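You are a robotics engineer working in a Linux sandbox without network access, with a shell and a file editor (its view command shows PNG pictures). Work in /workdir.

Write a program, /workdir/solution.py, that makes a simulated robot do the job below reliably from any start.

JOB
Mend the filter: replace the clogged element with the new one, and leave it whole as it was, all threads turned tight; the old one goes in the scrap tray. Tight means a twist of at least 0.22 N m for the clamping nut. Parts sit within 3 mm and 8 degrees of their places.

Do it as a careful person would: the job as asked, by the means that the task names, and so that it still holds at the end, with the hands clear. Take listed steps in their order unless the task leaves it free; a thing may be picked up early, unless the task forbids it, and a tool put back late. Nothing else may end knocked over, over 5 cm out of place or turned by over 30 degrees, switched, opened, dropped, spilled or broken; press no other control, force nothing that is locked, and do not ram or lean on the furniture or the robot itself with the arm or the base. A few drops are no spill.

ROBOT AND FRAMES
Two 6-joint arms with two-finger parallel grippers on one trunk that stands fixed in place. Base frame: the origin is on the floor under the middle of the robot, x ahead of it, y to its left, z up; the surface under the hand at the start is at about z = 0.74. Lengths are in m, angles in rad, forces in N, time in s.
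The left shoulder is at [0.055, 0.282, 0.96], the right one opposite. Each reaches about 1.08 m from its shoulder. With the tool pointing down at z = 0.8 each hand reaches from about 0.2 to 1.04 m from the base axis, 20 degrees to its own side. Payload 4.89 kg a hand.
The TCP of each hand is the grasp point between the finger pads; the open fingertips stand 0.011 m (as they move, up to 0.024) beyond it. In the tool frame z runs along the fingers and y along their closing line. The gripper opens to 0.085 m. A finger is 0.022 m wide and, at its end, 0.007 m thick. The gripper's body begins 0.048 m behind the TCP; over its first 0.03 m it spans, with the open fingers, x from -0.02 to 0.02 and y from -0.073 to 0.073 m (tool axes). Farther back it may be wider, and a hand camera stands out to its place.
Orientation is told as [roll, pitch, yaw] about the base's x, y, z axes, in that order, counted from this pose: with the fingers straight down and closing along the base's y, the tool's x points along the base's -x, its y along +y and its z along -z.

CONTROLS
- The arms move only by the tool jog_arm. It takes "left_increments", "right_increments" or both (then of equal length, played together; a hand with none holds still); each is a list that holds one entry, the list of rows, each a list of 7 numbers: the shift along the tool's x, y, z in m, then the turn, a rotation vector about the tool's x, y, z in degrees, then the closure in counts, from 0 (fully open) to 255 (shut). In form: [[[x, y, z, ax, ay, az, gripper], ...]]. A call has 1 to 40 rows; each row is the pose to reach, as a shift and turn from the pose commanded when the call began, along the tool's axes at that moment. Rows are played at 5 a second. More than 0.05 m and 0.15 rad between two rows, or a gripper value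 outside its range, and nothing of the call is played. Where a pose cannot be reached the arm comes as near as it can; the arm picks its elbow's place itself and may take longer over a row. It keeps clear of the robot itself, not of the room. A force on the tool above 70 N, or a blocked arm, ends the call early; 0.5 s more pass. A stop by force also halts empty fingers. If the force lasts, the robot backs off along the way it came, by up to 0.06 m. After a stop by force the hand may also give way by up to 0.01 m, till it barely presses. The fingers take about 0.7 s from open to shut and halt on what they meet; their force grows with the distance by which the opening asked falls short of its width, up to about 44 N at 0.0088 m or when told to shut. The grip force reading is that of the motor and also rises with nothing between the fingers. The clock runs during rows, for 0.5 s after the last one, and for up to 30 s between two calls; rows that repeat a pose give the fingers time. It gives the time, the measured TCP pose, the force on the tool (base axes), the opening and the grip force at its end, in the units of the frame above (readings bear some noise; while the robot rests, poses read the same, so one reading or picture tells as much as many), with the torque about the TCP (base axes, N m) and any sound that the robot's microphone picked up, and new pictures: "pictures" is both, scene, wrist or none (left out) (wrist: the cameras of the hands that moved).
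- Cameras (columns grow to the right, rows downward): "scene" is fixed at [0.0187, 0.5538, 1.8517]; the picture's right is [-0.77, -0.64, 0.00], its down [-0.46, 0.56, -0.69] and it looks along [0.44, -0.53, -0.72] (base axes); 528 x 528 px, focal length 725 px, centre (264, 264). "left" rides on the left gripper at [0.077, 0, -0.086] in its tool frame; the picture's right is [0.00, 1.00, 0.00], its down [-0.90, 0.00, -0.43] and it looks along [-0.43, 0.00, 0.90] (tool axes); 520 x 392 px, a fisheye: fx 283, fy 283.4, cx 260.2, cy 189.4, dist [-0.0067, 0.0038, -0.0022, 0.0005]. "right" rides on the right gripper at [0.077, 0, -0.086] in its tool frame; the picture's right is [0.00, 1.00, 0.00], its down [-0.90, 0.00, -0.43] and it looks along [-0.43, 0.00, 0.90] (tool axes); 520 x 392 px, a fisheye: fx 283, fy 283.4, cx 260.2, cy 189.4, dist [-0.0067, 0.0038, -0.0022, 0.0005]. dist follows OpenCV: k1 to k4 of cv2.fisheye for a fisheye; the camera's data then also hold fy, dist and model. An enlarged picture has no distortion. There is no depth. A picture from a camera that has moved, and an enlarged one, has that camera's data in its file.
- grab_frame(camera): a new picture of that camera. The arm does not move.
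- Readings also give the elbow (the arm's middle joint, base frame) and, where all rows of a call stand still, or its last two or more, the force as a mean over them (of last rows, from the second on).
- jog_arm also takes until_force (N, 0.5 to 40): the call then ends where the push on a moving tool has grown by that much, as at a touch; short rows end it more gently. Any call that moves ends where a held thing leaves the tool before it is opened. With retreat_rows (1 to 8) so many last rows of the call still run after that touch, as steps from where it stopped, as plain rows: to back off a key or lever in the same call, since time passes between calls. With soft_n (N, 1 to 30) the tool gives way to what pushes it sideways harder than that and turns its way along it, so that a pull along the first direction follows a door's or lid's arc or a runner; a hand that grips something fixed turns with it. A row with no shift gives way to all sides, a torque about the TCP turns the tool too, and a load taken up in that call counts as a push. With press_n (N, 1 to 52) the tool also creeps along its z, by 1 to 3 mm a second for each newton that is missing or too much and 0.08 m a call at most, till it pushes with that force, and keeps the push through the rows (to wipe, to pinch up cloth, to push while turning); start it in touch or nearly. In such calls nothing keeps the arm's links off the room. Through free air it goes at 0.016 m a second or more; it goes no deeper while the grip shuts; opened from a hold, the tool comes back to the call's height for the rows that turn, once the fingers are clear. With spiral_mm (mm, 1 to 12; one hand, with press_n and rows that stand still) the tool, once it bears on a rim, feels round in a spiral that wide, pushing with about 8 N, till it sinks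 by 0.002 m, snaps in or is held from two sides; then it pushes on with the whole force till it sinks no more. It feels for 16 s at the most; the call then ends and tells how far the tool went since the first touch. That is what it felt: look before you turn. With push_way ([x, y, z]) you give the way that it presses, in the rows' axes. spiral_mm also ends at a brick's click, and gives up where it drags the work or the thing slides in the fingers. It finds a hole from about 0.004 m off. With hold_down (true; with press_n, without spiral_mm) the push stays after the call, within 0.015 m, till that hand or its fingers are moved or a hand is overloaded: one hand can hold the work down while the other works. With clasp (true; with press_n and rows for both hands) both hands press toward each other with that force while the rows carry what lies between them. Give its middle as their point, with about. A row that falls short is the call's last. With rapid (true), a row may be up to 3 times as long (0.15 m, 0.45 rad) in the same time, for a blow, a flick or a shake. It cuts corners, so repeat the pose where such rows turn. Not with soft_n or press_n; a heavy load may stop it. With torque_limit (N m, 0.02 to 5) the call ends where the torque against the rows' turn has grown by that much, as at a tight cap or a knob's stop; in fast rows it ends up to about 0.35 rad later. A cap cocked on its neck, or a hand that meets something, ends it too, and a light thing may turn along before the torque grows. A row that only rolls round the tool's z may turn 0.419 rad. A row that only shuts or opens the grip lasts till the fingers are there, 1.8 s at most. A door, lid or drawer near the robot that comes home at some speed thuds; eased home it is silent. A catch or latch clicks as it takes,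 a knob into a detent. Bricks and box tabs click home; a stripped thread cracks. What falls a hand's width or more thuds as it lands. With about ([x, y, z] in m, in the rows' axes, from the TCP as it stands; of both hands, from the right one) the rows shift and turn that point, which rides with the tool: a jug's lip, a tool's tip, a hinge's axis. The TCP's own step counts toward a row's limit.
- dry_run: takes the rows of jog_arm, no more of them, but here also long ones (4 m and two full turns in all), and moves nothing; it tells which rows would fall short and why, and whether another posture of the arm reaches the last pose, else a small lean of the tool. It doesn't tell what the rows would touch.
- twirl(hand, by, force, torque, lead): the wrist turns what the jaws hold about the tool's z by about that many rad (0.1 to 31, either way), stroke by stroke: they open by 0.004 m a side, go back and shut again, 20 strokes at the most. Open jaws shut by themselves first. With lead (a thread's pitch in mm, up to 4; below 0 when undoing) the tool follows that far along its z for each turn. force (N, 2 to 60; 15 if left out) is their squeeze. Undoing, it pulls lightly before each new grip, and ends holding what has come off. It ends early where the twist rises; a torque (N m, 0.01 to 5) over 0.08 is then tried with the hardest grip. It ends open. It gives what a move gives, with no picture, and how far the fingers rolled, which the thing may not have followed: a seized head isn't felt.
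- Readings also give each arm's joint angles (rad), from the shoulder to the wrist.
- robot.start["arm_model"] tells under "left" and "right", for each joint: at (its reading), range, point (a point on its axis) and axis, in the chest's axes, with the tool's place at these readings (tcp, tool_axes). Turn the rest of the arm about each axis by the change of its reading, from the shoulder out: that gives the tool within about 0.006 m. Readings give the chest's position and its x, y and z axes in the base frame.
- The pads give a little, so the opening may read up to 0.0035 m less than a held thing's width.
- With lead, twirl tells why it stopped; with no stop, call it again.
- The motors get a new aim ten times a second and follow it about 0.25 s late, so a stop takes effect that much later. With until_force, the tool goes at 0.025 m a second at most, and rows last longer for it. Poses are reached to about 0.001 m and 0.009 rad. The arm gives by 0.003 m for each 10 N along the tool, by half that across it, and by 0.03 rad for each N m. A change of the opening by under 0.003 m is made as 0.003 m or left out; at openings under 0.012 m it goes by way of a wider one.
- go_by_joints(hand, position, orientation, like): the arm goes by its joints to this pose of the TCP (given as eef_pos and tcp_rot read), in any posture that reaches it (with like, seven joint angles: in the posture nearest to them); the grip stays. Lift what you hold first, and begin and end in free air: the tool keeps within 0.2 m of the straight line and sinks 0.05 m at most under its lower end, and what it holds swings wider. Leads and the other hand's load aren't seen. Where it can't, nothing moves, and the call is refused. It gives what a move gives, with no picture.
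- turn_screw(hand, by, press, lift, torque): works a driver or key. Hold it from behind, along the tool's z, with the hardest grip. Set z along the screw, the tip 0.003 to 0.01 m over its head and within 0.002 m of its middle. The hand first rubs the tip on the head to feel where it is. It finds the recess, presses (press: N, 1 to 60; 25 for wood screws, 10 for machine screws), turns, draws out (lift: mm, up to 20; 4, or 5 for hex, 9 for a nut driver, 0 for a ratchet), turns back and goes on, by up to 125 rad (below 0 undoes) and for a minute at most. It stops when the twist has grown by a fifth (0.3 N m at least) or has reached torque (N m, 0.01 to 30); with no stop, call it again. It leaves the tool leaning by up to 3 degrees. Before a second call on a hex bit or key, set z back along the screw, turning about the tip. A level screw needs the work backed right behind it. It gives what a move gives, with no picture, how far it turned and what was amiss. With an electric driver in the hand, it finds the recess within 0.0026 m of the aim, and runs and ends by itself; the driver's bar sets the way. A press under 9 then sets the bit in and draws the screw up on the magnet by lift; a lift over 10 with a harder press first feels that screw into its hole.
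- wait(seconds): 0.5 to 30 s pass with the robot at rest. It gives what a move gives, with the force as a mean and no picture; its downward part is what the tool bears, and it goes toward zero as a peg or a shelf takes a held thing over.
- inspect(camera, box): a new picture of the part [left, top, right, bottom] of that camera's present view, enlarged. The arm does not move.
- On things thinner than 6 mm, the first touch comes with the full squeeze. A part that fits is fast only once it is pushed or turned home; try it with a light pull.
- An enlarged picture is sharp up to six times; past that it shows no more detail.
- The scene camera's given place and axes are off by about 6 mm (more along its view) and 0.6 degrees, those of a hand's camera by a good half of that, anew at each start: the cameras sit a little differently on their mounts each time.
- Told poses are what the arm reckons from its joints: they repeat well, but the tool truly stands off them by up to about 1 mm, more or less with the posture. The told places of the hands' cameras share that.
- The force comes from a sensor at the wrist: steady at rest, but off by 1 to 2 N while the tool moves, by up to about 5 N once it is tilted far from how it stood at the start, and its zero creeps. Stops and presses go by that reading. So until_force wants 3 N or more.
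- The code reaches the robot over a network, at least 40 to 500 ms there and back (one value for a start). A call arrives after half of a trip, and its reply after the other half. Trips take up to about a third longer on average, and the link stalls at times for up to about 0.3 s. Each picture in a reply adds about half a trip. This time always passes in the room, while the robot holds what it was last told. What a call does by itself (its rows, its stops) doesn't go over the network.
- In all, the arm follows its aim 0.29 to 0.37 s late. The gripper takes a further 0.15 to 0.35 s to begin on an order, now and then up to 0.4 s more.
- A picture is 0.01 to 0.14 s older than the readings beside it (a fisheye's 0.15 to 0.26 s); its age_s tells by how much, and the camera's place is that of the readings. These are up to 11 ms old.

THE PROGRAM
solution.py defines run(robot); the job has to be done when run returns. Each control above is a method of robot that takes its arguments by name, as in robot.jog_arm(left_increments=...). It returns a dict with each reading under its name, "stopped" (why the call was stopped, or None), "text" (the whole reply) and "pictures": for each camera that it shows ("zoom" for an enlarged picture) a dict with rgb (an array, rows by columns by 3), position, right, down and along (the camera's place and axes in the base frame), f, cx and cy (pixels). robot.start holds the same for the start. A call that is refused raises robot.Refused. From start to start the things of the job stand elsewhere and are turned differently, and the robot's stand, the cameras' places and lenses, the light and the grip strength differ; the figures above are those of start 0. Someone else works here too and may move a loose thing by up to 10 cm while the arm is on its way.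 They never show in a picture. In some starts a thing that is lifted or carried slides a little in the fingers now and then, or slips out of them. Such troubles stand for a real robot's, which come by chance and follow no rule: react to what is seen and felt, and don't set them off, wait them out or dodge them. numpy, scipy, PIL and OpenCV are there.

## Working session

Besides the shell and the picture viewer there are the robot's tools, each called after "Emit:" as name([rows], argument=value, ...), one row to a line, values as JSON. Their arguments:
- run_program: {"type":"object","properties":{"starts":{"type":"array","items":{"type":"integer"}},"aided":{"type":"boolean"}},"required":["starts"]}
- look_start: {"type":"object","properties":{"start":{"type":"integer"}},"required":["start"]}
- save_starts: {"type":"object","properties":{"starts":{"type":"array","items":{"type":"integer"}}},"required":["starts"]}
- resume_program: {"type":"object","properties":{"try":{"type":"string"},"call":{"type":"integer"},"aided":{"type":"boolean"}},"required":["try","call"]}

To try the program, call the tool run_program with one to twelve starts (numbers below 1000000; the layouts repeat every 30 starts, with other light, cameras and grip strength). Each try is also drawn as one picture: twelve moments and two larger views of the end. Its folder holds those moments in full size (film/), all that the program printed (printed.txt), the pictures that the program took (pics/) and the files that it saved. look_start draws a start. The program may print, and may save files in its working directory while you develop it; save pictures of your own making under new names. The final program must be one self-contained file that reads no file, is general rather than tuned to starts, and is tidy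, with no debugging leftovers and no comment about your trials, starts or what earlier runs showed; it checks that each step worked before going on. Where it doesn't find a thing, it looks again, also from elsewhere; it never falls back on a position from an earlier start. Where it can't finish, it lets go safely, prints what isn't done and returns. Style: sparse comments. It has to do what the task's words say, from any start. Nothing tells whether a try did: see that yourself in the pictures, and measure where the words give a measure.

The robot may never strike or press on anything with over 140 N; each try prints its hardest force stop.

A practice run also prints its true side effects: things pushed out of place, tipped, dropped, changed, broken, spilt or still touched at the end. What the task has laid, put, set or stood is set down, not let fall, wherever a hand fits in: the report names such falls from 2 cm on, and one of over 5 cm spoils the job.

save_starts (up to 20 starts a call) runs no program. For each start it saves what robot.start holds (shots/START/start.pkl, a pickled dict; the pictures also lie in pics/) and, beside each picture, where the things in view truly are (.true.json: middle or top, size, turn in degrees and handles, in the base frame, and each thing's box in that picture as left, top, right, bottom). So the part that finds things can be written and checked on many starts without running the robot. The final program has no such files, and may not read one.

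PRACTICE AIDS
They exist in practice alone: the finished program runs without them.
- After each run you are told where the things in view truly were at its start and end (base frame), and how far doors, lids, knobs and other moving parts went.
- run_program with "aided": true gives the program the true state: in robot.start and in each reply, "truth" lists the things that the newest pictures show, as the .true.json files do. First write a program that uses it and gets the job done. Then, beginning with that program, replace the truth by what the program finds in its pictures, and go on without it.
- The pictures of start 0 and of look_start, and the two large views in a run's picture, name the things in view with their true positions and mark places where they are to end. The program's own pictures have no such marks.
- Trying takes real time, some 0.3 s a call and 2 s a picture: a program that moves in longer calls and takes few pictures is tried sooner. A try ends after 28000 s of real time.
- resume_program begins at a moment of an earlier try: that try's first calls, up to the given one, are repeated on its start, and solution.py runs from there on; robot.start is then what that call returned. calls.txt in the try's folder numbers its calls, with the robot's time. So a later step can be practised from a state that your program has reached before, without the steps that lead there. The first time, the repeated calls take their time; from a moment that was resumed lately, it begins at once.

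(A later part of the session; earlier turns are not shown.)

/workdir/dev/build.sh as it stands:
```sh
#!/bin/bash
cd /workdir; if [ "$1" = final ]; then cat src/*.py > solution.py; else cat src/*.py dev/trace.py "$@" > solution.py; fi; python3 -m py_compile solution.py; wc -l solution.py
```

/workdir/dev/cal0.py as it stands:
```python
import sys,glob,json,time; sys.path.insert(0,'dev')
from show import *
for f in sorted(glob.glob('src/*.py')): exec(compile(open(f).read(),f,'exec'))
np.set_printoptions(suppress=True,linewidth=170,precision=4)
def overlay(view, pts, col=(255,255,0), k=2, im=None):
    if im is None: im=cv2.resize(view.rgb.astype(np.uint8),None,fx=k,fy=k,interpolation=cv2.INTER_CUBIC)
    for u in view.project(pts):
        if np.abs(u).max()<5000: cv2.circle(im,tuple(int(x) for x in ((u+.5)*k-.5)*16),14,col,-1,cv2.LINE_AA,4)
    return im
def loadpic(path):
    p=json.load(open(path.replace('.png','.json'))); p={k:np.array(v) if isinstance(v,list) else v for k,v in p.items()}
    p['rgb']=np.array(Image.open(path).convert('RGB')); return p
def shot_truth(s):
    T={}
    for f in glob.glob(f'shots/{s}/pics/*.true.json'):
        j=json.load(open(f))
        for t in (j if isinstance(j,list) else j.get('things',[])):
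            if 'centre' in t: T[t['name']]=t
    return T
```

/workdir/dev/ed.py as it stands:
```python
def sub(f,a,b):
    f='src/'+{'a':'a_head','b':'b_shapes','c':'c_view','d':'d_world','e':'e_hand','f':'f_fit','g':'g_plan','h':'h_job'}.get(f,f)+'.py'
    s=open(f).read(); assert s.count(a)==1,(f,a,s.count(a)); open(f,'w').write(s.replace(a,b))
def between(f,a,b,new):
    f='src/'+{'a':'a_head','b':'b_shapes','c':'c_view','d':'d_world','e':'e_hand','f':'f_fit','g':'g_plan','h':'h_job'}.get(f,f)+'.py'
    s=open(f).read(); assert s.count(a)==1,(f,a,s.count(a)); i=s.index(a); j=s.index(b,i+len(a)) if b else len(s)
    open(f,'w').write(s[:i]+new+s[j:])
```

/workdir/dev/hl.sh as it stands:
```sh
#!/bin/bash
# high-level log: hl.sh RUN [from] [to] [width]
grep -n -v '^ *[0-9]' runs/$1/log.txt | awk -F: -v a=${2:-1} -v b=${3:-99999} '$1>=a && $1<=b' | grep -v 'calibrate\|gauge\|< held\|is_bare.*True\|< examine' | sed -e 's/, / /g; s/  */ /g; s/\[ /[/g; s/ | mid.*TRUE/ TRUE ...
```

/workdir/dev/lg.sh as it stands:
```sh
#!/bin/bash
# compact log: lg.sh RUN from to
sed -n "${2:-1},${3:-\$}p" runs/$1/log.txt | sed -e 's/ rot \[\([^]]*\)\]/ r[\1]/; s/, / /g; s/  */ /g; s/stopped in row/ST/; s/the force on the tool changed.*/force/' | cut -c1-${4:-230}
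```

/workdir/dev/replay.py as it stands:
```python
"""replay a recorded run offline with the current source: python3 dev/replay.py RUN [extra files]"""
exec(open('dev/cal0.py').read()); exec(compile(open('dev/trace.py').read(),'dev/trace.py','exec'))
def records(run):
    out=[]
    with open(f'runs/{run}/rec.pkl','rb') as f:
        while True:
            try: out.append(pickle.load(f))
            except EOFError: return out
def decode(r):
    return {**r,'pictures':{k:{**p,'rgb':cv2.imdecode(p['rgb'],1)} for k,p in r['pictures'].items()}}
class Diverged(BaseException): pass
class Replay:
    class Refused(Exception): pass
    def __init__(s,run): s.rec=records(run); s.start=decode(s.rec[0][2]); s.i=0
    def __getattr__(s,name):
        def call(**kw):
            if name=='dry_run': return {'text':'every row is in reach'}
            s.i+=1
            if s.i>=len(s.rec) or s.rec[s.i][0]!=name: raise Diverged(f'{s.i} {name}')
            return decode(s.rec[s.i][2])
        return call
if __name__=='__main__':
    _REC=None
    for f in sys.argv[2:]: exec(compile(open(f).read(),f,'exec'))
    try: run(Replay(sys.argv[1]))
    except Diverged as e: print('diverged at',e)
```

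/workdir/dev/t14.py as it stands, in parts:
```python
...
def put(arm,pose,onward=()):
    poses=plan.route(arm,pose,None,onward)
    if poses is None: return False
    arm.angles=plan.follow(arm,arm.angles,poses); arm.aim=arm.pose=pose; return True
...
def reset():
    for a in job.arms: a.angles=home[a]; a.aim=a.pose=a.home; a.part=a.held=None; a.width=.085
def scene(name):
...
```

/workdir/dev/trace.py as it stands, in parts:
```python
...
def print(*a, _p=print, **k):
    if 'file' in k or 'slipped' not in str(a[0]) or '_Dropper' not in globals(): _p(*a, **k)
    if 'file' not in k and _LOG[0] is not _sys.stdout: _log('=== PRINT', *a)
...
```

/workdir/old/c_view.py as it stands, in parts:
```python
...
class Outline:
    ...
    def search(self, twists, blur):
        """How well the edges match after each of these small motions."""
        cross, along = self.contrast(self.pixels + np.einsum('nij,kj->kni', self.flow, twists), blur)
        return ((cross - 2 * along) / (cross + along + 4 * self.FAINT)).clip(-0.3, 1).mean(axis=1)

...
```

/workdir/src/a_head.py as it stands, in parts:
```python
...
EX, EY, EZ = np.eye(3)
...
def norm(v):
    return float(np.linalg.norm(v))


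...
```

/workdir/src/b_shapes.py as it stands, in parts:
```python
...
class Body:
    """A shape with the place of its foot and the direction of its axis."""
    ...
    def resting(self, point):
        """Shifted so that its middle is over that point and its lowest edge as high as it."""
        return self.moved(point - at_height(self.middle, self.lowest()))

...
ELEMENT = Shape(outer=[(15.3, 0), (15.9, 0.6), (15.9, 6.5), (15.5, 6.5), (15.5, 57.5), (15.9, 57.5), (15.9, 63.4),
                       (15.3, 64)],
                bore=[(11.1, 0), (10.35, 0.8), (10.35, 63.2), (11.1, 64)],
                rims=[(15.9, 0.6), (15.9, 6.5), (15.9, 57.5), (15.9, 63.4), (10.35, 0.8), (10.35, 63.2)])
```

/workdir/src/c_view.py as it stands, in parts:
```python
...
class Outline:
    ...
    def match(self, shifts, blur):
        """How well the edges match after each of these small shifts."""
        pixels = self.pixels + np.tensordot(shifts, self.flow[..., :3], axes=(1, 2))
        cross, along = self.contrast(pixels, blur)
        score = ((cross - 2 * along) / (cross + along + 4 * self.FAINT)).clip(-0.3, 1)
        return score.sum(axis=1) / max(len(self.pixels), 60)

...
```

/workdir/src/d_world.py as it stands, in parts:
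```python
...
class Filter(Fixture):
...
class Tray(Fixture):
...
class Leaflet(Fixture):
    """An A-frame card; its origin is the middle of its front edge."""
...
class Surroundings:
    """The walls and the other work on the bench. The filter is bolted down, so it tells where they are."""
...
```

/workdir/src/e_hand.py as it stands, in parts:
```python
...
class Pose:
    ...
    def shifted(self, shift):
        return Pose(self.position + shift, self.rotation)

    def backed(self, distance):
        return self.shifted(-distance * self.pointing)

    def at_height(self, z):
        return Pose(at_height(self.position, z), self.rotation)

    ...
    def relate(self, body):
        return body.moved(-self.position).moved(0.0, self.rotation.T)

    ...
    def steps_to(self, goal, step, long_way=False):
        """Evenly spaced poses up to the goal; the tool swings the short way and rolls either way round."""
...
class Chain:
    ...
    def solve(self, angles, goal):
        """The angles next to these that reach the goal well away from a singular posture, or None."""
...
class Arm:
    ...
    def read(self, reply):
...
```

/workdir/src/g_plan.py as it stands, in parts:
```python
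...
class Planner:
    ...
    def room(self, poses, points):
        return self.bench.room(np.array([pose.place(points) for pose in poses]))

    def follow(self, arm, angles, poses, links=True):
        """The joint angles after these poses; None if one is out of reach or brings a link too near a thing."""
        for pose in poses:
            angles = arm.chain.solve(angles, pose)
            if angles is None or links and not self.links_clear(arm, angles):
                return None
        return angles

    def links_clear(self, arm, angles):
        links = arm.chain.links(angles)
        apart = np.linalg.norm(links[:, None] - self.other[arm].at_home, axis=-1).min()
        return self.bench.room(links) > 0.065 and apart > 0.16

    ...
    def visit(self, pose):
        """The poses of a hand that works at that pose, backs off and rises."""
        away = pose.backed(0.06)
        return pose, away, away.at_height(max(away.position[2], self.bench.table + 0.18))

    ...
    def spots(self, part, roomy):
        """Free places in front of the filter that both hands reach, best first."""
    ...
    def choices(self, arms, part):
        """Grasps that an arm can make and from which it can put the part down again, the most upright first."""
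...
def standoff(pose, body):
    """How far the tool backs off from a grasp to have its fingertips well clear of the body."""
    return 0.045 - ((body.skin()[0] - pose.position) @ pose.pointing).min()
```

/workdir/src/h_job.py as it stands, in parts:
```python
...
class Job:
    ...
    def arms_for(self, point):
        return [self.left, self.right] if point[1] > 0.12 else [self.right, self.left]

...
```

```bash
cd /workdir && cat src/g_plan.py | sed -n 25,75p && sed -n 1,55p src/h_job.py
```

```text
        return angles

    def links_clear(self, arm, angles):
        links = arm.chain.links(angles)
        apart = np.linalg.norm(links[:, None] - self.other[arm].at_home, axis=-1).min()
        return self.bench.room(links) > 0.065 and apart > 0.16

    def reach(self, arm, start, angles, goal, *onward):
        """Whether the tool must roll the long way to the goal, and the joint angles there; None if out of reach."""
        for long_way in (False, True):
            there = self.follow(arm, angles, start.steps_to(goal, 0.08, long_way), links=False)
            if there is not None:
                return (long_way, there) if self.follow(arm, there, [goal, *onward]) is not None else None
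        return None

    def visit(self, pose):
        """The poses of a hand that works at that pose, backs off and rises."""
        away = pose.backed(0.06)
        return pose, away, away.at_height(max(away.position[2], self.bench.table + 0.18))

    def route(self, arm, goal, opening=None, onward=()):
        """Poses that lead up, over whatever is in the way, and down to the goal; or None."""
        start, way = arm.aim, self.reach(arm, arm.aim, arm.angles, goal, *onward)
        if way is None:
            return None
        points = hand_points(min(max(arm.width, opening or 0), 0.085))
        if arm.held:
            points = np.vstack([points, arm.held.skin()[0][::3]])
        near_start, near_goal = (min(0.018, self.room([pose], points) - 0.003) for pose in (start, goal))
        for height in np.arange(min(start.position[2], goal.position[2]), self.bench.table + 0.5, 0.02):
            up, over = (pose.at_height(max(height, pose.position[2])) for pose in (start, goal))
            swept = np.array([pose.place(points) for pose in up.steps_to(over, 0.025, way[0])])
            low = swept[..., 2].min() < self.bench.table + COVER.height + 0.01
            if self.bench.room(swept) < 0.018 or low and norm((over.position - up.position)[:2]) > 0.03:
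                continue
            pace = 0.016 if arm.held else 0.04
            poses = start.steps_to(up, 0.04) + up.steps_to(over, pace, way[0]) + over.steps_to(goal, 0.04)
            if (self.room(start.steps_to(up, 0.015), points) < near_start
                    or self.room(over.steps_to(goal, 0.015), points) < near_goal):
                return None
            if self.follow(arm, arm.angles, poses) is not None:
                return poses
        return None

    def grasps(self, part, slant):
        """Clear (pose, opening) pairs, best first, with the fingers at that angle to the part's axis."""
        body, options = part.body, []
        pinch = np.interp(slant, np.radians([60, 120]), part.band[::-1])
        depth = part.depth - 0.003 * (slant > 0)
        shut, (u, v) = hand_points(part.width), across(body.axis)
        opened = {gap: hand_points(part.width + gap) for gap in (0.022, 0.012)}
# ---------------------------------------------------------------- the job

PITCH = 1.25
THREAD_ENGAGED = 0.007
SNUG = 0.15
TWISTS = (0.55, 0.35)


class Job:
    def __init__(self, robot):
        self.robot, self.bench = robot, Bench()
        self.arms = self.right, self.left = Arm(robot, 'right'), Arm(robot, 'left')
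        self.plan = Planner(self.bench, self.arms)
        self.last_seen = {}

    # ---- moving

    def arms_for(self, point):
        return [self.left, self.right] if point[1] > 0.12 else [self.right, self.left]

    def travel(self, arm, goal, opening=None, onward=()):
        """Go to the goal with the other arm out of the way; False if there is no way there, or none onward."""
        poses = self.plan.route(arm, goal, opening, onward)
        if poses is None:
            return False
        if goal is not arm.home:
            self.go_home(self.plan.other[arm])
        if not arm.could_play([*poses, *onward]):
            return False
        if not arm.play(poses + poses[-1:], opening):
            raise Setback(f'the {arm.side} arm was held up: {arm.stopped}')
        return True

    def go_home(self, arm):
        for _ in range(5):
            if norm(arm.pose.position - arm.home.position) < 0.01 or self.travel(arm, arm.home):
                return
            arm.shift(0.04 * EZ + 0.02 * unit(arm.home.position - arm.aim.position), 0.005, until_force=8)
        raise Trouble(f'the {arm.side} arm finds no way back')

    def release(self, arm, distance):
        opening = min(arm.part.width + 0.02, 0.085) if arm.part else arm.width + 0.02 * (arm.grip == 255)
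        arm.part = arm.held = None
        arm.set_fingers(opening)
        arm.go(arm.aim.backed(distance), 0.02)

    # ---- looking

    def lookouts(self, near):
        """Pictures from high above a place, then from all round it."""
        for offset in ((-0.06, 0), (0.1, 0), (0.03, 0.18), (0.03, -0.18), (-0.2, 0), (-0.15, 0.28), (-0.15, -0.28),
                       (0.15, 0.3), (0.15, -0.3)):
            stand = at_height(np.clip(near[:2] + offset, [0.36, -0.34], [0.85, 0.45]), self.bench.table + 0.33)
            for arm in self.arms_for(stand):
                if self.travel(arm, Pose(stand, down()), 0.085):
```

```bash
cd /workdir && cat > dev/t17.py <<'E'
src=open('dev/t14.py').read(); sys_argv=None
import sys; sys.argv=['x','0']
exec(src[:src.index('stats=')])
o=np.array([.595,-.06,.74])
for oy in (-.06,-.01,.04):
    reset(); scene('old'); o=np.array([.595,oy,.74]); b.filter=Filter(o,0); b.tray=Tray(o+[.03,-.24,0],0); b.surroundings=Surroundings(b.filter); b.leaflet=Leaflet(o+[.14,0,0],0)
    for p in b.parts: p.body=None
    for p in b.parts[:4]: p.body=Body(p.shape,plan.spots(p,False)[0])
    part=b.old; pos=o+[-.103,-.248,0]; part.body=Body(ELEMENT,pos,-EX).resting(pos)
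    for arm,pose,opening,end in plan.choices(job.arms_for(part.body.middle),part):
        if put(arm,pose.backed(standoff(pose,end)),plan.visit(pose)): break
    print(arm.side,pose.position,pose.pointing,arm.angles)
    held=pose.relate(end); arm.angles=plan.follow(arm,arm.angles,[pose.shifted(EZ*.03)],links=False); arm.aim=arm.pose=pose.shifted(EZ*.03); arm.part,arm.held,arm.width=part,held,part.width; part.body=None
    a=arm.angles
    for dz in np.arange(0,.25,.02):
        a2=arm.chain.solve(a,arm.aim.shifted(EZ*dz)); print(round(dz,2), a2 if a2 is None else (a2.round(2),plan.links_clear(arm,a2))); a=a if a2 is None else a2
E
python3 dev/t17.py 2>&1 | tail -45
```

```text
left [ 0.4563 -0.308   0.7644] [ 0.866 -0.    -0.5  ] [ 1.1882  1.124   1.2822  2.9798  2.5037 -2.2481]
0.0 (array([ 1.14,  1.14,  1.24,  3.  ,  2.48, -2.32]), np.True_)
0.02 (array([ 1.14,  1.1 ,  1.25,  2.98,  2.48, -2.31]), np.True_)
0.04 (array([ 1.14,  1.07,  1.26,  2.95,  2.48, -2.31]), np.True_)
0.06 (array([ 1.14,  1.03,  1.26,  2.92,  2.48, -2.31]), np.True_)
0.08 (array([ 1.14,  1.  ,  1.27,  2.9 ,  2.48, -2.31]), np.True_)
0.1 (array([ 1.14,  0.97,  1.27,  2.87,  2.48, -2.31]), np.True_)
0.12 (array([ 1.14,  0.94,  1.27,  2.84,  2.48, -2.31]), np.False_)
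0.14 (array([ 1.14,  0.91,  1.27,  2.8 ,  2.48, -2.31]), np.False_)
0.16 (array([ 1.14,  0.88,  1.26,  2.77,  2.48, -2.31]), np.False_)
0.18 (array([ 1.14,  0.86,  1.25,  2.74,  2.48, -2.31]), np.False_)
0.2 (array([ 1.14,  0.83,  1.24,  2.7 ,  2.48, -2.31]), np.False_)
0.22 (array([ 1.14,  0.81,  1.23,  2.66,  2.48, -2.31]), np.False_)
0.24 (array([ 1.14,  0.79,  1.21,  2.63,  2.48, -2.31]), np.False_)
left [ 0.4563 -0.258   0.7644] [ 0.866 -0.    -0.5  ] [ 1.1609  1.0562  1.4642  3.1241  2.4885 -2.2858]
0.0 (array([ 1.11,  1.07,  1.42,  3.15,  2.46, -2.36]), np.True_)
0.02 (array([ 1.11,  1.03,  1.43,  3.12,  2.46, -2.35]), np.True_)
0.04 (array([ 1.11,  0.99,  1.44,  3.09,  2.46, -2.35]), np.True_)
0.06 (array([ 1.11,  0.96,  1.45,  3.06,  2.46, -2.35]), np.True_)
0.08 (array([ 1.11,  0.92,  1.45,  3.03,  2.46, -2.35]), np.True_)
0.1 (array([ 1.11,  0.89,  1.45,  3.  ,  2.46, -2.35]), np.True_)
0.12 (array([ 1.11,  0.86,  1.45,  2.97,  2.46, -2.35]), np.True_)
0.14 (array([ 1.11,  0.83,  1.45,  2.93,  2.46, -2.35]), np.False_)
0.16 (array([ 1.11,  0.8 ,  1.45,  2.9 ,  2.46, -2.35]), np.False_)
0.18 (array([ 1.11,  0.77,  1.44,  2.86,  2.46, -2.35]), np.False_)
0.2 (array([ 1.11,  0.74,  1.43,  2.82,  2.46, -2.35]), np.False_)
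0.22 (array([ 1.11,  0.71,  1.41,  2.78,  2.46, -2.35]), np.False_)
0.24 (array([ 1.11,  0.69,  1.4 ,  2.74,  2.46, -2.35]), np.False_)
left [ 0.4563 -0.208   0.7644] [ 0.866 -0.    -0.5  ] [ 1.1295  1.0009  1.6277  3.2652  2.4702 -2.3274]
0.0 (array([ 1.07,  1.01,  1.59,  3.29,  2.44, -2.4 ]), np.True_)
0.02 (array([ 1.08,  0.97,  1.6 ,  3.26,  2.44, -2.39]), np.True_)
0.04 (array([ 1.08,  0.93,  1.61,  3.23,  2.44, -2.39]), np.True_)
0.06 (array([ 1.08,  0.89,  1.61,  3.19,  2.44, -2.39]), np.True_)
0.08 (array([ 1.08,  0.85,  1.62,  3.16,  2.44, -2.39]), np.True_)
0.1 (array([ 1.08,  0.82,  1.62,  3.13,  2.44, -2.39]), np.True_)
0.12 (array([ 1.08,  0.78,  1.62,  3.09,  2.44, -2.39]), np.True_)
0.14 (array([ 1.08,  0.75,  1.62,  3.05,  2.44, -2.39]), np.True_)
0.16 (array([ 1.08,  0.72,  1.61,  3.02,  2.44, -2.39]), np.True_)
0.18 (array([ 1.08,  0.68,  1.6 ,  2.98,  2.44, -2.39]), np.False_)
0.2 (array([ 1.08,  0.65,  1.6 ,  2.94,  2.44, -2.39]), np.False_)
0.22 (array([ 1.08,  0.62,  1.58,  2.9 ,  2.44, -2.39]), np.False_)
0.24 (array([ 1.08,  0.6 ,  1.57,  2.85,  2.44, -2.39]), np.False_)
```

```bash
cd /workdir && python3 - <<'E'
exec(open('dev/ed.py').read())
between('g','''    def visit(self''','''    def route''','''    def visit(self, pose):
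        """The poses of a hand that works at that pose and then lifts, or backs off and rises."""
        away, clear = pose.backed(0.06), self.bench.table + 0.18
        return pose, pose.at_height(max(pose.position[2], clear)), away.at_height(max(away.position[2], clear)), away

''')
between('g','''            pace = 0.016''','''        return None

    def grasps''','''            rise, descent = start.steps_to(up, 0.04), over.steps_to(goal, 0.04)
            if (self.room(start.steps_to(up, 0.015), points) < near_start
                    or self.room(over.steps_to(goal, 0.015), points) < near_goal
                    or self.follow(arm, arm.angles, rise) is None):
                return None
            poses = rise + up.steps_to(over, 0.016 if arm.held else 0.04, way[0]) + descent
            if self.follow(arm, arm.angles, poses) is not None:
                return poses
''')
E
dev/build.sh dev/stage.py; (timeout 560 python3 dev/t14.py 30 nut,washer,retainer,old,cover 5 2>&1 | grep -v "{'ok\[0\]': [0-9]*}" | cut -c1-170 | tail -30)
```

```text
1612 solution.py
nut 90 nograsp [] at [-0.047 -0.261] ax [0.79 0.62 0.  ] gap 0.001 ox 0.595 1s
washer 90 nograsp [] at [ 0.061 -0.038] ax [0.06 1.   0.  ] gap 0.005 ox 0.595 1s
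('cover', 90) {'ok[30, 0]': 10, 'ok[90, 30, 0]': 1, 'ok[45, 0]': 1}
('cover', 180) {'ok[120, 30, 0]': 8}
('nut', 50) {'ok[0]': 4, 'ok[45, 0]': 1, 'ok[30, 0]': 2}
('nut', 90) {'ok[90, 60, 0]': 1, 'ok[30, 0]': 8, 'nograsp': 1}
('nut', 180) {'ok[120, 60, 0]': 5, 'ok[120, 30, 0]': 1}
('old', 90) {'ok[30, 0]': 8, 'ok[60, 0]': 4, 'ok[45, 0]': 3}
('retainer', 0) {'ok[0]': 5, 'ok[30, 0]': 1}
('retainer', 90) {'ok[45, 0]': 1, 'ok[60, 0]': 1, 'ok[30, 0]': 2, 'ok[120, 30, 0]': 1}
('retainer', 143) {'ok[90, 45, 0]': 2, 'ok[180, 120, 30, 0]': 1, 'ok[120, 30, 0]': 2, 'ok[90, 30, 0]': 6, 'ok[135, 30, 0]': 1, 'ok[120, 45, 0]': 1}
('retainer', 180) {'ok[120, 30, 0]': 5, 'ok[135, 30, 0]': 1}
('washer', 0) {'ok[0]': 17, 'ok[30, 0]': 1}
('washer', 90) {'ok[30, 0]': 9, 'nograsp': 1, 'ok[45, 0]': 1, 'ok[90, 30, 0]': 1}
```

Emit:
run_program(starts=[1,9,3,10,23,6], aided=true)

```text
start 1: the program ran to its end; ended at 833 s after 362 calls; force stops 0; side effects: gf retainer on the floor; picture: runs/029_start1/film.png
truly, at the start (base frame, m): new element middle [0.523, 0.095, 0.772], turned 150.0 degrees; filter cover middle [0.595, 0.04, 0.829], turned -90.0 degrees; sealing washer middle [0.595, 0.04, 0.88], turned -90.0 degrees; clamping nut middle [0.595, 0.04, 0.897], turned -90.0 degrees; scrap tray top [0.625, -0.2, 0.744], turned -90.0 degrees; leaflet middle [0.779, 0.124, 0.873], turned -83.0 degrees; scrap tray middle [0.625, -0.2, 0.757], turned -90.0 degrees
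truly, at the end (base frame, m): new element middle [0.516, 0.108, 0.772], turned 143.0 degrees; filter cover middle [0.404, -0.1, 0.787], turned -118.0 degrees; sealing washer middle [0.345, 0.02, 0.744], turned -84.0 degrees; clamping nut middle [0.445, -0.001, 0.752], turned -79.0 degrees; clogged element middle [0.595, 0.04, 0.82], turned -90.0 degrees; scrap tray top [0.625, -0.2, 0.744], turned -90.0 degrees; round coil middle [0.555, 0.629, 0.758], turned -90.0 degrees; scrap tray middle [0.625, -0.2, 0.757], turned -90.0 degrees
Not done: the retainer is not to be found.

start 9: the program ran to its end; ended at 908 s after 443 calls; force stops 0; side effects: gf clogged was dropped, not set down; picture: runs/029_start9/film.png
truly, at the start (base frame, m): new element middle [0.492, 0.047, 0.772], turned -67.0 degrees; filter cover middle [0.595, -0.06, 0.829], turned -90.0 degrees; sealing washer middle [0.595, -0.06, 0.88], turned -90.0 degrees; clamping nut middle [0.595, -0.06, 0.897], turned -90.0 degrees; scrap tray top [0.625, -0.3, 0.744], turned -90.0 degrees; scrap tray middle [0.625, -0.3, 0.757], turned -90.0 degrees
truly, at the end (base frame, m): new element middle [0.492, 0.047, 0.772], turned -67.0 degrees; element retainer middle [0.404, 0.0, 0.751], turned 151.0 degrees; filter cover middle [0.425, -0.2, 0.787], turned -84.0 degrees; sealing washer middle [0.346, -0.08, 0.744], turned -47.0 degrees; clamping nut middle [0.445, -0.1, 0.752], turned -42.0 degrees; clogged element middle [0.661, -0.036, 0.756], turned 179.0 degrees; scrap tray top [0.625, -0.3, 0.744], turned -90.0 degrees; round coil middle [0.555, 0.529, 0.758], turned -90.0 degrees; scrap tray middle [0.625, -0.3, 0.757], turned -90.0 degrees
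Trying again: the right arm was held up: it fell short.
Not done: no hand can get at the clogged element.

start 3: the program ran to its end; ended at 759 s after 203 calls; force stops 0; side effects: gf knob on the floor; picture: runs/029_start3/film.png
truly, at the start (base frame, m): new element middle [0.631, 0.174, 0.772], turned -177.0 degrees; filter cover middle [0.695, 0.04, 0.829], turned -90.0 degrees; clamping nut middle [0.695, 0.04, 0.897], turned -90.0 degrees; scrap tray top [0.725, -0.2, 0.744], turned -90.0 degrees
truly, at the end (base frame, m): new element middle [0.631, 0.174, 0.772], turned -177.0 degrees; filter cover middle [0.695, 0.04, 0.829], turned -90.0 degrees; sealing washer middle [0.695, 0.04, 0.88], turned -90.0 degrees; scrap tray top [0.725, -0.2, 0.744], turned -90.0 degrees
Not done: the clamping nut is not to be found.

start 10: the program ran to its end; ended at 1488 s after 625 calls; force stops 0; side effects: none; picture: runs/029_start10/film.png
truly, at the start (base frame, m): new element middle [0.755, 0.26, 0.772], turned 31.0 degrees; filter cover middle [0.645, 0.04, 0.829], turned -90.0 degrees; sealing washer middle [0.645, 0.04, 0.88], turned -90.0 degrees; clamping nut middle [0.645, 0.04, 0.897], turned -90.0 degrees; scrap tray top [0.675, -0.2, 0.744], turned -90.0 degrees; scrap tray middle [0.675, -0.2, 0.757], turned -90.0 degrees; leaflet middle [0.881, -0.021, 0.873], turned -90.0 degrees
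truly, at the end (base frame, m): new element middle [0.645, 0.04, 0.82], turned 31.0 degrees; element retainer middle [0.645, 0.04, 0.857], turned -97.0 degrees; filter cover middle [0.646, 0.04, 0.829], turned -142.0 degrees; sealing washer middle [0.645, 0.04, 0.88], turned -134.0 degrees; clamping nut middle [0.645, 0.04, 0.897], turned 21.0 degrees; clogged element middle [0.677, -0.2, 0.776], turned -97.0 degrees; scrap tray top [0.675, -0.2, 0.744], turned -90.0 degrees
The filter is mended.

start 23: the program ran to its end; ended at 2299 s after 1087 calls; force stops 0; side effects: gf bowl was dropped, not set down; gf retainer was dropped, not set down; picture: runs/029_start23/film.png
truly, at the start (base frame, m): new element middle [0.853, 0.172, 0.772], turned 141.0 degrees; filter cover middle [0.745, -0.01, 0.829], turned -90.0 degrees; sealing washer middle [0.745, -0.01, 0.88], turned -90.0 degrees; clamping nut middle [0.745, -0.01, 0.897], turned -90.0 degrees; scrap tray top [0.775, -0.25, 0.744], turned -90.0 degrees; scrap tray middle [0.775, -0.25, 0.757], turned -90.0 degrees
truly, at the end (base frame, m): new element middle [0.745, -0.01, 0.82], turned 146.0 degrees; element retainer middle [0.745, -0.01, 0.857], turned 40.0 degrees; filter cover middle [0.745, -0.01, 0.829], turned -8.0 degrees; sealing washer middle [0.745, -0.009, 0.88], turned -72.0 degrees; clamping nut middle [0.745, -0.01, 0.897], turned 8.0 degrees; clogged element middle [0.778, -0.25, 0.776], turned -84.0 degrees; scrap tray top [0.775, -0.25, 0.744], turned -90.0 degrees
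Trying again: the left arm was held up: it fell short.
The filter is mended.

start 6: the program ran to its end; ended at 2202 s after 1009 calls; force stops 0; side effects: gf bowl was dropped, not set down; gf retainer was dropped, not set down; picture: runs/029_start6/film.png
truly, at the start (base frame, m): new element middle [0.774, 0.294, 0.772], turned -109.0 degrees; filter cover middle [0.695, 0.04, 0.829], turned -90.0 degrees; sealing washer middle [0.695, 0.04, 0.88], turned -90.0 degrees; clamping nut middle [0.695, 0.04, 0.897], turned -90.0 degrees; scrap tray top [0.725, -0.2, 0.744], turned -90.0 degrees; scrap tray middle [0.725, -0.2, 0.757], turned -90.0 degrees
truly, at the end (base frame, m): new element middle [0.695, 0.04, 0.82], turned -91.0 degrees; element retainer middle [0.696, 0.04, 0.857], turned -93.0 degrees; filter cover middle [0.696, 0.04, 0.829], turned -158.0 degrees; sealing washer middle [0.695, 0.039, 0.88], turned -126.0 degrees; clamping nut middle [0.695, 0.04, 0.897], turned 37.0 degrees; clogged element middle [0.729, -0.202, 0.776], turned -104.0 degrees; scrap tray top [0.725, -0.2, 0.744], turned -90.0 degrees
The filter is mended.
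```

```bash
cd /workdir; for s in 1 3 9 10 23 6; do echo "## $s: drops $(grep -c STAGED runs/029_start$s/log.txt)"; grep -n 'STAGED\|PRINT\|> find \|dry_run' runs/029_start$s/log.txt | grep -v 'slipped' | grep -A1 'STAGED\|PRINT' | grep -v '^--' | sed 's/  */ /g' | grep -v '> find' | cut -c1-130; done; dev/hl.sh 029_start3 | cut -c1-150 | head -30
```

```text
## 1: drops 3
80:=== STAGED DROP sealing washer [0.468, 0.0264, 0.9492]
158:=== STAGED DROP cover [0.5206, -0.0529, 1.0093]
266:=== STAGED DROP retainer [0.4929, 0.0872, 0.949]
375:=== PRINT Not done: the retainer is not to be found.
## 3: drops 1
56:=== STAGED DROP clamping nut [0.634, 0.0122, 0.9496]
199:=== PRINT Not done: the clamping nut is not to be found.
## 9: drops 4
53:=== STAGED DROP clamping nut [0.5486, -0.0807, 0.9496]
162:=== STAGED DROP sealing washer [0.5002, -0.0697, 0.9377]
262:=== STAGED DROP retainer [0.5172, -0.0235, 0.9505]
381:=== PRINT Trying again: the right arm was held up: it fell short.
431:=== STAGED DROP clogged element [0.6742, -0.2604, 0.9901]
500:=== PRINT Not done: no hand can get at the clogged element.
## 10: drops 4
54:=== STAGED DROP clamping nut [0.5917, 0.0167, 0.9499]
220:=== STAGED DROP sealing washer [0.5881, 0.0672, 0.9494]
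299:=== STAGED DROP cover [0.5906, -0.071, 1.0094]
437:=== STAGED DROP clogged element [0.6764, -0.1999, 0.902]
692:=== PRINT The filter is mended.
## 23: drops 10
59:=== STAGED DROP clamping nut [0.6895, -0.0347, 0.9485]
180:=== STAGED DROP sealing washer [0.6886, -0.1219, 0.9322]
258:=== STAGED DROP cover [0.5733, 0.0498, 0.936]
290:=== PRINT Trying again: the left arm was held up: it fell short.
352:=== STAGED DROP retainer [0.6744, 0.0297, 0.9484]
497:=== STAGED DROP clogged element [0.8046, -0.1663, 0.9907]
616:=== STAGED DROP new element [0.8147, 0.1075, 0.9634]
723:=== STAGED DROP retainer [0.7438, -0.0108, 0.9537]
838:=== STAGED DROP cover [0.7133, -0.0159, 0.9995]
934:=== STAGED DROP sealing washer [0.6434, -0.1183, 0.9223]
1025:=== STAGED DROP clamping nut [0.7026, -0.0218, 0.9425]
1188:=== PRINT The filter is mended.
## 6: drops 9
54:=== STAGED DROP clamping nut [0.6485, 0.0194, 0.9507]
153:=== STAGED DROP cover [0.5038, 0.0997, 0.9388]
271:=== STAGED DROP retainer [0.5163, -0.0997, 0.8959]
372:=== STAGED DROP clogged element [0.7875, -0.2009, 0.9324]
527:=== STAGED DROP new element [0.7036, 0.0677, 0.9905]
725:=== STAGED DROP retainer [0.6584, 0.0134, 0.9469]
822:=== STAGED DROP cover [0.6943, 0.0408, 1.0098]
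947:=== STAGED DROP sealing washer [0.6361, 0.036, 0.9343]
1017:=== STAGED DROP clamping nut [0.6499, 0.028, 0.9433]
1097:=== PRINT The filter is mended.
1: > survey [0.6914 0.0327 0.74 ] 0.00 [0.7258 -0.2058 0.74 ] 0.02 [0.8527 0.0542 0.74 ] 0.08
5: > dry_run left hand would fall short: row 26 27 28 29 (row 26: joint 6 at its end (1 is at the shoulder); short by 0.001 m and 1.414 rad; another p
16: > dry_run right hand would fall short: row 26 27 28 29 (row 26: joint 6 at its end (1 is at the shoulder); short by 0.002 m and 2.234 rad; another
26:=== find new element None
35: > fit new element mid=[0.6311 0.1738 0.7718] ax=[0.005 0.003 1. ] e=0.72 c=0.44 TRUE [0.631 0.174 0.772] tilt 0 yaw -177.0
36: > find new element mid=[0.6311 0.1738 0.7718] ax=[0.005 0.003 1. ]
37:=== bring nut park
38: > choice right p=[0.6948 0.04 0.912 ] z=[-0. 0. -1.] x=[-1. 0. 0.] open=0.061
42: > fit nut mid=[0.6952 0.0398 0.8965] ax=[-0.001 0.001 1. ] e=0.57 c=0.84 TRUE [0.695 0.04 0.897] tilt 0 yaw -90.0
56:=== STAGED DROP nut [0.634 0.0122 0.9496]
57:=== PRINT Trying again: the nut slipped out of the fingers.
60:=== find new element None
69: > fit new element mid=[0.631 0.1738 0.772 ] ax=[0.005 0.002 1. ] e=0.72 c=0.45 TRUE [0.631 0.174 0.772] tilt 0 yaw -177.0
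70: > find new element mid=[0.6311 0.1738 0.7719] ax=[0.005 0.002 1. ]
71:=== find nut [0.6345 0.0131 0.9495]
77: > fit nut mid=[0.6912 0.0299 0.8937] ax=[0.067 0.229 0.971] e=0.32 c=0.00 TRUE [0.945 -0.568 0.019] tilt 90 yaw -48.0
85: > fit nut mid=[0.6608 0.0232 0.7655] ax=[-1. -0.001 -0.02 ] e=0.33 c=0.07 TRUE [0.945 -0.568 0.019] tilt 90 yaw -48.0
86: > fit nut mid=[0.6481 0.0134 0.794 ] ax=[-0.997 0.005 -0.083] e=0.35 c=0.03 TRUE [0.945 -0.568 0.019] tilt 90 yaw -48.0
92: > fit nut mid=[0.2627 -0.425 0.7581] ax=[0.993 0.093 -0.076] e=0.15 c=0.26 TRUE [0.945 -0.568 0.019] tilt 90 yaw -48.0
93: > fit nut mid=[0.2781 -0.4994 0.754 ] ax=[-0.933 0.004 -0.361] e=0.18 c=0.36 TRUE [0.945 -0.568 0.019] tilt 90 yaw -48.0
103: > fit nut mid=[0.4375 0.4698 0.7628] ax=[0.995 -0.078 0.058] e=0.11 c=0.00 TRUE [0.945 -0.568 0.019] tilt 90 yaw -48.0
104: > fit nut mid=[0.4424 0.4776 0.7586] ax=[-0.887 -0.069 -0.457] e=0.13 c=0.00 TRUE [0.945 -0.568 0.019] tilt 90 yaw -48.0
113: > fit nut mid=[0.3626 -0.3264 0.7645] ax=[0.995 0.099 0.028] e=0.09 c=0.00 TRUE [0.945 -0.568 0.019] tilt 90 yaw -48.0
114: > fit nut mid=[0.3663 -0.3178 0.768 ] ax=[-0.932 -0.105 -0.347] e=0.12 c=0.00 TRUE [0.945 -0.568 0.019] tilt 90 yaw -48.0
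120: > fit nut mid=[0.6691 0.0558 0.8017] ax=[-0.997 -0.001 -0.077] e=0.29 c=0.00 TRUE [0.945 -0.568 0.019] tilt 90 yaw -48.0
121: > fit nut mid=[0.7237 0.0881 0.752 ] ax=[-0.332 0.282 0.9 ] e=0.22 c=0.07 TRUE [0.945 -0.568 0.019] tilt 90 yaw -48.0
130: > fit nut mid=[0.3966 0.2764 0.7646] ax=[-0.989 -0.148 0.02 ] e=0.10 c=0.00 TRUE [0.945 -0.568 0.019] tilt 90 yaw -48.0
131: > fit nut mid=[0.3969 0.3024 0.7592] ax=[0.867 -0.006 0.498] e=0.13 c=0.00 TRUE [0.945 -0.568 0.019] tilt 90 yaw -48.0
140: > fit nut mid=[0.2737 0.058 0.7679] ax=[0.999 -0.033 0.02 ] e=0.24 c=0.00 TRUE [0.945 -0.568 0.019] tilt 90 yaw -48.0
141: > fit nut mid=[0.2889 0.0572 0.7649] ax=[-0.974 0.003 -0.229] e=0.21 c=0.00 TRUE [0.945 -0.568 0.019] tilt 90 yaw -48.0
```

```bash
cd /workdir && dev/hl.sh 024_start131 | grep -A14 slipped | cut -c1-140; dev/hl.sh 024_start175 | grep -A12 slipped | cut -c1-140; python3 - <<'E'
import sys; sys.argv=['x']
exec(open('dev/replay.py').read().replace("__name__=='__main__'","0"))
import builtins
for run,n in (('024_start112',117),('024_start131',80),('024_start175',150)):
    builtins.print(records(run)[n][2]['text'][:1500].replace('\n',' | ')[:420]); builtins.print({k:v for k,v in records(run)[n][2].items() if 'sound' in k or 'heard' in k})
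E
```

```text
109:=== PRINT Trying again: the cover slipped out of the fingers.
111:=== find cover [0.5856 0.0997 0.9819]
119: > fit cover mid=[0.5692 0.0261 0.7665] ax=[0.23 -0.973 -0.018] e=0.77 c=0.97
120: > fit cover mid=[0.5692 0.0261 0.7666] ax=[0.23 -0.973 -0.017] e=0.78 c=0.97
132: > fit cover mid=[0.5693 0.0257 0.7662] ax=[0.224 -0.975 0.005] e=0.78 c=0.94
133: > fit cover mid=[0.5693 0.0257 0.7662] ax=[0.224 -0.975 0.005] e=0.78 c=0.94
150:=== PRINT Not done: the cover is not to be found.
211:=== PRINT Trying again: the retainer slipped out of the fingers.
213:=== find retainer [0.5038 0.1347 0.9221]
221: > fit retainer mid=[0.4968 0.1488 0.7503] ax=[-0.003 0.009 1. ] e=0.73 c=0.57
222: > find retainer mid=[0.4968 0.1488 0.7503] ax=[-0.002 0.004 1. ]
223: > grasp left p=[0.4968 0.1489 0.7703] z=[0. -0. -1.] x=[-1. 0. -0.] open=0.054
226: > fit retainer mid=[0.4967 0.1486 0.7505] ax=[-0.002 0.002 1. ] e=0.77 c=1.00
238: > fit retainer mid=[0.644 0.0399 0.9372] ax=[-0.001 0.001 1. ] e=0.73 c=1.00
239: > see_held retainer tool: mid=[0.0001 -0.0001 0.02 ] ax=[-0.006 -0.004 -1. ] world: mid=[0.6439 0.0399 0.9374] ax=[-0.001 0.002 1. ]
246: > fit retainer mid=[0.6452 0.0387 0.8561] ax=[-0.003 0.001 1. ] e=0.69 c=0.90
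247:=== bring cover put_on
248: > grasp right p=[0.3744 -0.0404 0.8224] z=[-0. -0. -1.] x=[-1. 0. 0.] open=0.075
252: > fit cover mid=[0.3743 -0.0399 0.7864] ax=[-0. -0. 1.] e=0.72 c=1.00
264: > fit cover mid=[0.6437 0.0397 0.9698] ax=[0.001 0. 1. ] e=0.71 c=1.00
time: 411.8 | left_eef_pos: [0.4203, 0.4198, 1.1188] | left_tcp_rot: [-0.003, 0.0, -0.003] | left_wrist_force: [-0.6, 0.4, 0.2] | left_wrist_torque: [-0.05, -0.05, 0.0] | left_width: 0.0853 | left_finger_force: 0.0 | left_joint angles: [-0.384, -0.38, 0.0, 1.934, 1.553, 1.567, -0.386] | left_elbow: [-0.0841, 0.355, 1.3551] | right_eef_pos: [0.6938, 0.0405, 0.8814] | right_tcp_rot: [0.004, 0.005, 0.002] | right_wrist_
{}
time: 367.2 | left_eef_pos: [0.4198, 0.4203, 1.1198] | left_tcp_rot: [0.0, -0.003, -0.002] | left_wrist_force: [0.8, 0.7, -0.2] | left_wrist_torque: [-0.12, 0.12, 0.0] | left_width: 0.0853 | left_finger_force: 0.0 | left_joint angles: [-0.384, -0.382, 0.0, 1.936, 1.555, 1.569, -0.384] | left_elbow: [-0.0852, 0.3538, 1.354] | right_eef_pos: [0.585, 0.0987, 0.9805] | right_tcp_rot: [0.0, 0.0, -0.004] | right_wrist_forc
{'heard': 'thud'}
time: 480.3 | left_eef_pos: [0.5038, 0.1347, 0.9221] | left_tcp_rot: [-0.002, -0.005, 0.002] | left_wrist_force: [0.0, -0.2, -0.2] | left_wrist_torque: [0.04, 0.0, -0.03] | left_width: 0.0 | left_finger_force: 25.0 | left_joint angles: [0.314, 0.188, 0.0, 1.958, 2.152, 1.571, 0.316] | left_elbow: [0.1341, 0.3889, 1.3769] | right_eef_pos: [0.4198, -0.3194, 1.12] | right_tcp_rot: [-0.004, 0.0, 0.005] | right_wrist_forc
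{}
```

```bash
cd /workdir && cat > dev/drops.py <<'E'
import sys,re,glob,numpy as np
for run in sorted(sum((glob.glob(f'runs/{p}_*') for p in sys.argv[1:]),[])):
    L=open(run+'/log.txt').read().split('\n')
    o=np.array([float(x) for x in re.search(r'survey \[([^\]]*)\]',L[0] if 'survey' in L[0] else next(l for l in L if 'survey' in l))[1].split()])
    for i,l in enumerate(L):
        m=re.match(r'=== STAGED DROP (.*) \[(.*)\]',l)
        if not m: continue
        p=np.array(eval(m[2])); t=None
        for k in L[i:]:
            q=re.search(r'> fit '+m[1]+r' .*TRUE (\[[^\]]*\]) tilt (\d+)',k)
            if q: t=np.array(eval(q[1])); tilt=q[2]; break
        print(run[5:],m[1][-7:],'at',(p-o).round(2),'->',None if t is None else ((t-o).round(2),tilt, 'dist %.2f'%np.linalg.norm((t-p)[:2])))
E
python3 dev/drops.py 029 025 | sed 's/array//; s/  */ /g'
```

```text
025_start1 washer at [-0.11 -0.14 0.21] -> (([-0.24, -0.13, 0. ]), '0', 'dist 0.13')
025_start1 cover at [-0.19 -0.02 0.27] -> (([-0.12, 0.04, 0.03]), '90', 'dist 0.09')
025_start1 etainer at [-0.05 -0.14 0.21] -> (([-0.02, -0.16, 0.01]), '143', 'dist 0.03')
025_start10 ing nut at [-0.05 -0.02 0.21] -> (([-0.3 , 0.19, 0.02]), '90', 'dist 0.33')
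025_start10 washer at [-0.08 -0.08 0.2 ] -> (([-0. , 0. , 0.14]), '0', 'dist 0.11')
025_start10 cover at [-0.19 -0.02 0.25] -> (([-0.44, 0. , 0.03]), '147', 'dist 0.25')
025_start23 ing nut at [-0.05 -0.02 0.21] -> (([-0.22, -0.61, -0.72]), '90', 'dist 0.61')
025_start3 ing nut at [-0.07 -0.02 0.21] -> (([-0.21, 0.17, 0.01]), '180', 'dist 0.25')
025_start3 washer at [-0.15 -0.01 0.19] -> (([-0.06, -0. , 0. ]), '0', 'dist 0.09')
025_start3 cover at [-0.19 -0.01 0.19] -> (([-0.07, 0.04, 0.03]), '90', 'dist 0.13')
025_start5 ing nut at [-0.02 -0.01 0.21] -> (([-0.1 , -0.06, 0.01]), '180', 'dist 0.10')
025_start5 etainer at [-0.25 -0.08 0.09] -> (([-0.25, -0.08, 0.01]), '0', 'dist 0.00')
025_start5 element at [-0.01 -0. 0.26] -> (([-0.04, 0.13, 0.03]), '0', 'dist 0.13')
025_start5 etainer at [-0. -0. 0.22] -> (([-0.07, -0.03, 0.01]), '0', 'dist 0.07')
025_start5 cover at [-0. -0. 0.27] -> (([-0.1 , 0.01, 0.03]), '90', 'dist 0.10')
025_start5 washer at [-0. -0. 0.21] -> (([-0.08, -0.09, 0. ]), '0', 'dist 0.12')
025_start5 ing nut at [-0.11 -0.03 0.19] -> (([-0.15, -0.05, 0.01]), '0', 'dist 0.04')
025_start9 ing nut at [-0.05 -0.03 0.21] -> (([-0.22, -0.1 , 0.01]), '180', 'dist 0.19')
029_start1 washer at [-0.13 -0.02 0.21] -> (([-0.11, -0.04, 0. ]), '0', 'dist 0.03')
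029_start1 cover at [-0.07 -0.09 0.27] -> (([-0.34, -0.24, 0.03]), '90', 'dist 0.31')
029_start1 etainer at [-0.1 0.05 0.21] -> None
029_start10 ing nut at [-0.05 -0.02 0.21] -> (([-0.34, -0.02, 0.01]), '180', 'dist 0.28')
029_start10 washer at [-0.06 0.03 0.21] -> (([-0.07, -0.06, 0. ]), '0', 'dist 0.09')
029_start10 cover at [-0.06 -0.11 0.27] -> (([-0.17, -0.33, 0.03]), '90', 'dist 0.25')
029_start10 element at [ 0.03 -0.24 0.16] -> (([ 0.05, -0.24, 0.04]), '0', 'dist 0.02')
029_start23 ing nut at [-0.05 -0.02 0.21] -> (([-0.33, -0.06, 0.02]), '48', 'dist 0.28')
029_start23 washer at [-0.06 -0.11 0.19] -> (([-0.04, -0.21, 0. ]), '0', 'dist 0.10')
029_start23 cover at [-0.17 0.06 0.2 ] -> (([-0.3 , 0.04, 0.03]), '90', 'dist 0.13')
029_start23 etainer at [-0.07 0.04 0.21] -> (([-0.15, 0.02, 0.01]), '180', 'dist 0.09')
029_start23 element at [ 0.06 -0.15 0.25] -> (([ 0.05, -0.12, 0.03]), '0', 'dist 0.04')
029_start23 element at [0.07 0.12 0.22] -> (([0.1 , 0.16, 0.03]), '0', 'dist 0.05')
029_start23 etainer at [-0. 0. 0.21] -> (([-0.26, 0.01, 0.01]), '0', 'dist 0.26')
029_start23 cover at [-0.03 -0. 0.26] -> (([-0.12, 0.06, 0.03]), '90', 'dist 0.11')
029_start23 washer at [-0.1 -0.11 0.18] -> (([-0.13, -0.14, 0. ]), '0', 'dist 0.05')
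029_start23 ing nut at [-0.04 -0.01 0.2 ] -> (([-0.08, -0.09, 0.01]), '180', 'dist 0.09')
029_start3 ing nut at [-0.06 -0.02 0.21] -> (([ 0.25, -0.6 , -0.72]), '90', 'dist 0.66')
029_start6 ing nut at [-0.05 -0.02 0.21] -> (([-0.19, -0.09, 0.01]), '0', 'dist 0.16')
029_start6 cover at [-0.19 0.06 0.2 ] -> (([-0.15, 0.14, 0.03]), '90', 'dist 0.09')
029_start6 etainer at [-0.18 -0.14 0.16] -> (([-0.14, -0.14, 0.01]), '0', 'dist 0.04')
029_start6 element at [ 0.09 -0.24 0.19] -> (([ 0.12, -0.23, 0.02]), '90', 'dist 0.03')
029_start6 element at [0.01 0.02 0.25] -> (([-0.29, 0.22, 0.02]), '90', 'dist 0.36')
029_start6 etainer at [-0.04 -0.03 0.21] -> (([-0. , -0. , 0.12]), '0', 'dist 0.05')
029_start6 cover at [-0. -0. 0.27] -> (([-0.31, 0.12, 0.03]), '90', 'dist 0.33')
029_start6 washer at [-0.06 -0.01 0.19] -> (([-0.1 , 0.04, 0. ]), '180', 'dist 0.06')
029_start6 ing nut at [-0.05 -0.01 0.2 ] -> (([-0.09, -0.02, 0.01]), '0', 'dist 0.05')
029_start9 ing nut at [-0.05 -0.03 0.21] -> (([-0.25, -0.11, 0.01]), '180', 'dist 0.22')
029_start9 washer at [-0.1 -0.02 0.2 ] -> (([-0.19, -0.01, 0. ]), '180', 'dist 0.09')
029_start9 etainer at [-0.08 0.03 0.21] -> (([-0.08, 0.01, 0.01]), '180', 'dist 0.02')
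029_start9 element at [ 0.08 -0.21 0.25] -> (([0.06, 0.02, 0.02]), '90', 'dist 0.22')
```

```bash
cd /workdir && dev/lg.sh 029_start9 376 383 200; dev/hl.sh 029_start9 431 | cut -c1-140 | tail -8; dev/lg.sh 029_start23 282 296 200; head -1 runs/029_start9/log.txt
```

```text
 259 728.6 jog_ r n=2 g=93 p [0.3436 0.0795 0.8056] r[0.005 -0.004 0.007] F [0.3 0.0 0.1] T [0.02 0.04 -0.01] w 0.0524 
 260 730.9 jog_ r n=8 g=93 {'until_force': 6} p [0.3434 0.079 0.7701] r[0.005 -0.004 0.007] F [0.7 -0.3 0.6] T [0.07 0.12 -0.01] w 0.0524 
 261 732.8 jog_ r n=3 g=255 p [0.3433 0.0789 0.7701] r[0.005 -0.004 0.007] F [0.2 0.1 0.6] T [0.03 0.06 -0.01] w 0.0313 
 262 734.7 jog_ r n=2 g=255 {'until_force': 20} p [0.3429 0.0794 0.8001] r[0.005 -0.004 0.007] F [0.7 -1.0 -0.5] T [0.15 0.11 -0.03] w 0.0313 
 263 738.6 jog_ r n=15 g=255 p [0.4709 0.0007 0.9245] r[-0.004 0.003 0.007] F [0.3 0.1 -1.0] T [-0.01 0.05 -0.02] w 0.0313 
=== PRINT Trying again: the right arm was held up: it fell short.
 264 740.1 jog_ r n=4 g=255 p [0.4651 0.0002 0.9299] r[-0.004 0.003 0.007] F [0.6 -0.3 -1.1] T [0.07 0.08 -0.01] w 0.0313 
 265 grab_frame r 
479: > find nut mid=[0.4448 -0.0999 0.7526] ax=[-0.001 0.001 1. ]
480:=== find retainer [0.4044 0. 0.7511]
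488: > fit retainer mid=[0.404 0. 0.7517] ax=[0.011 0.011 1. ] e=0.71 c=0.81 TRUE [0.404 0.0 0.751] tilt 0 yaw 151.0
489: > find retainer mid=[0.404 0.0001 0.7516] ax=[0.005 0.005 1. ]
490:=== find washer [0.3457 -0.0799 0.7446]
498: > fit washer mid=[0.3456 -0.08 0.7451] ax=[-0.006 0.002 1. ] e=0.72 c=0.87 TRUE [0.346 -0.08 0.744] tilt 180 yaw -47.0
499: > find washer mid=[0.3456 -0.08 0.745 ] ax=[-0.001 0. 1. ]
500:=== PRINT Not done: no hand can get at the clogged element.
 193 740.6 jog_ l n=10 g=0 p [0.8786 0.175 0.8767] r[0.0 0.002 0.003] F [0.3 -0.4 0.3] T [0.03 0.03 0.01] w 0.0851 
 194 inspect l {'box': [163 60 369 266]} 
 195 744.6 jog_ l n=14 g=0 p [0.8785 0.1747 0.8768] r[0.002 0.002 1.304] F [0.7 -0.5 0.2] T [0.03 0.07 0.02] w 0.0851 
 196 inspect l {'box': [164 64 368 268]} 
 > fit new element mid=[0.8536 0.1723 0.7722] ax=[-0.011 -0.006 1. ] e=0.77 c=0.58 | mid=[0.8518 0.177 0.7516] ax=[-0.223 0.974 0.045] e=0.16 c=0.33 TRUE [0.853 0.172 0.772] tilt 0 yaw 141.0 [3.3s]
 > find new element mid=[0.8535 0.1723 0.7722] ax=[-0.008 -0.005 1. ] [4.1s]
=== find clamping nut [ 0.5946 -0.0503 0.7526]
 197 752.8 jog_ l n=18 g=0 p [0.4221 0.4167 1.1261] r[0.003 0.002 0.005] F [1.1 -0.5 0.0] T [0.07 0.13 0.03] w 0.0851 
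=== PRINT Trying again: the left arm was held up: it fell short.
 > choice right p=[0.4284 0.0559 0.7688] z=[ 0.45 -0.74 -0.5 ] x=[ 0.26 -0.43 0.87] open=0.075
 198 758.9 jog_ r n=23 g=31 p [0.3968 0.105 0.8015] r[-0.004 1.051 2.115] F [0.6 -2.1 0.7] T [0.26 0.08 0.05] w 0.0752 
 199 inspect r {'box': [166 62 362 258]} 
 > fit cover mid=[0.446 0.0284 0.7661] ax=[-0.523 0.853 -0.001] e=0.85 c=1.00 TRUE [0.445 0.029 0.766] tilt 90 yaw -149.0 [0.2s]
 200 760.5 jog_ r n=2 g=31 p [0.3979 0.1053 0.8013] r[-0.004 1.049 2.115] F [0.1 -2.2 0.9] T [0.28 0.05 0.12] w 0.0752 
 201 761.7 jog_ r n=2 g=31 p [0.3978 0.1044 0.8012] r[-0.004 1.049 2.115] F [0.3 -1.6 0.6] T [0.21 0.04 0.06] w 0.0752 
     > survey [ 0.5986 -0.0527  0.74  ] -0.02 [ 0.6286 -0.2942  0.74  ] 0.00 [ 0.7186 -0.0714  0.74  ] 0.12 [5.6s]
```

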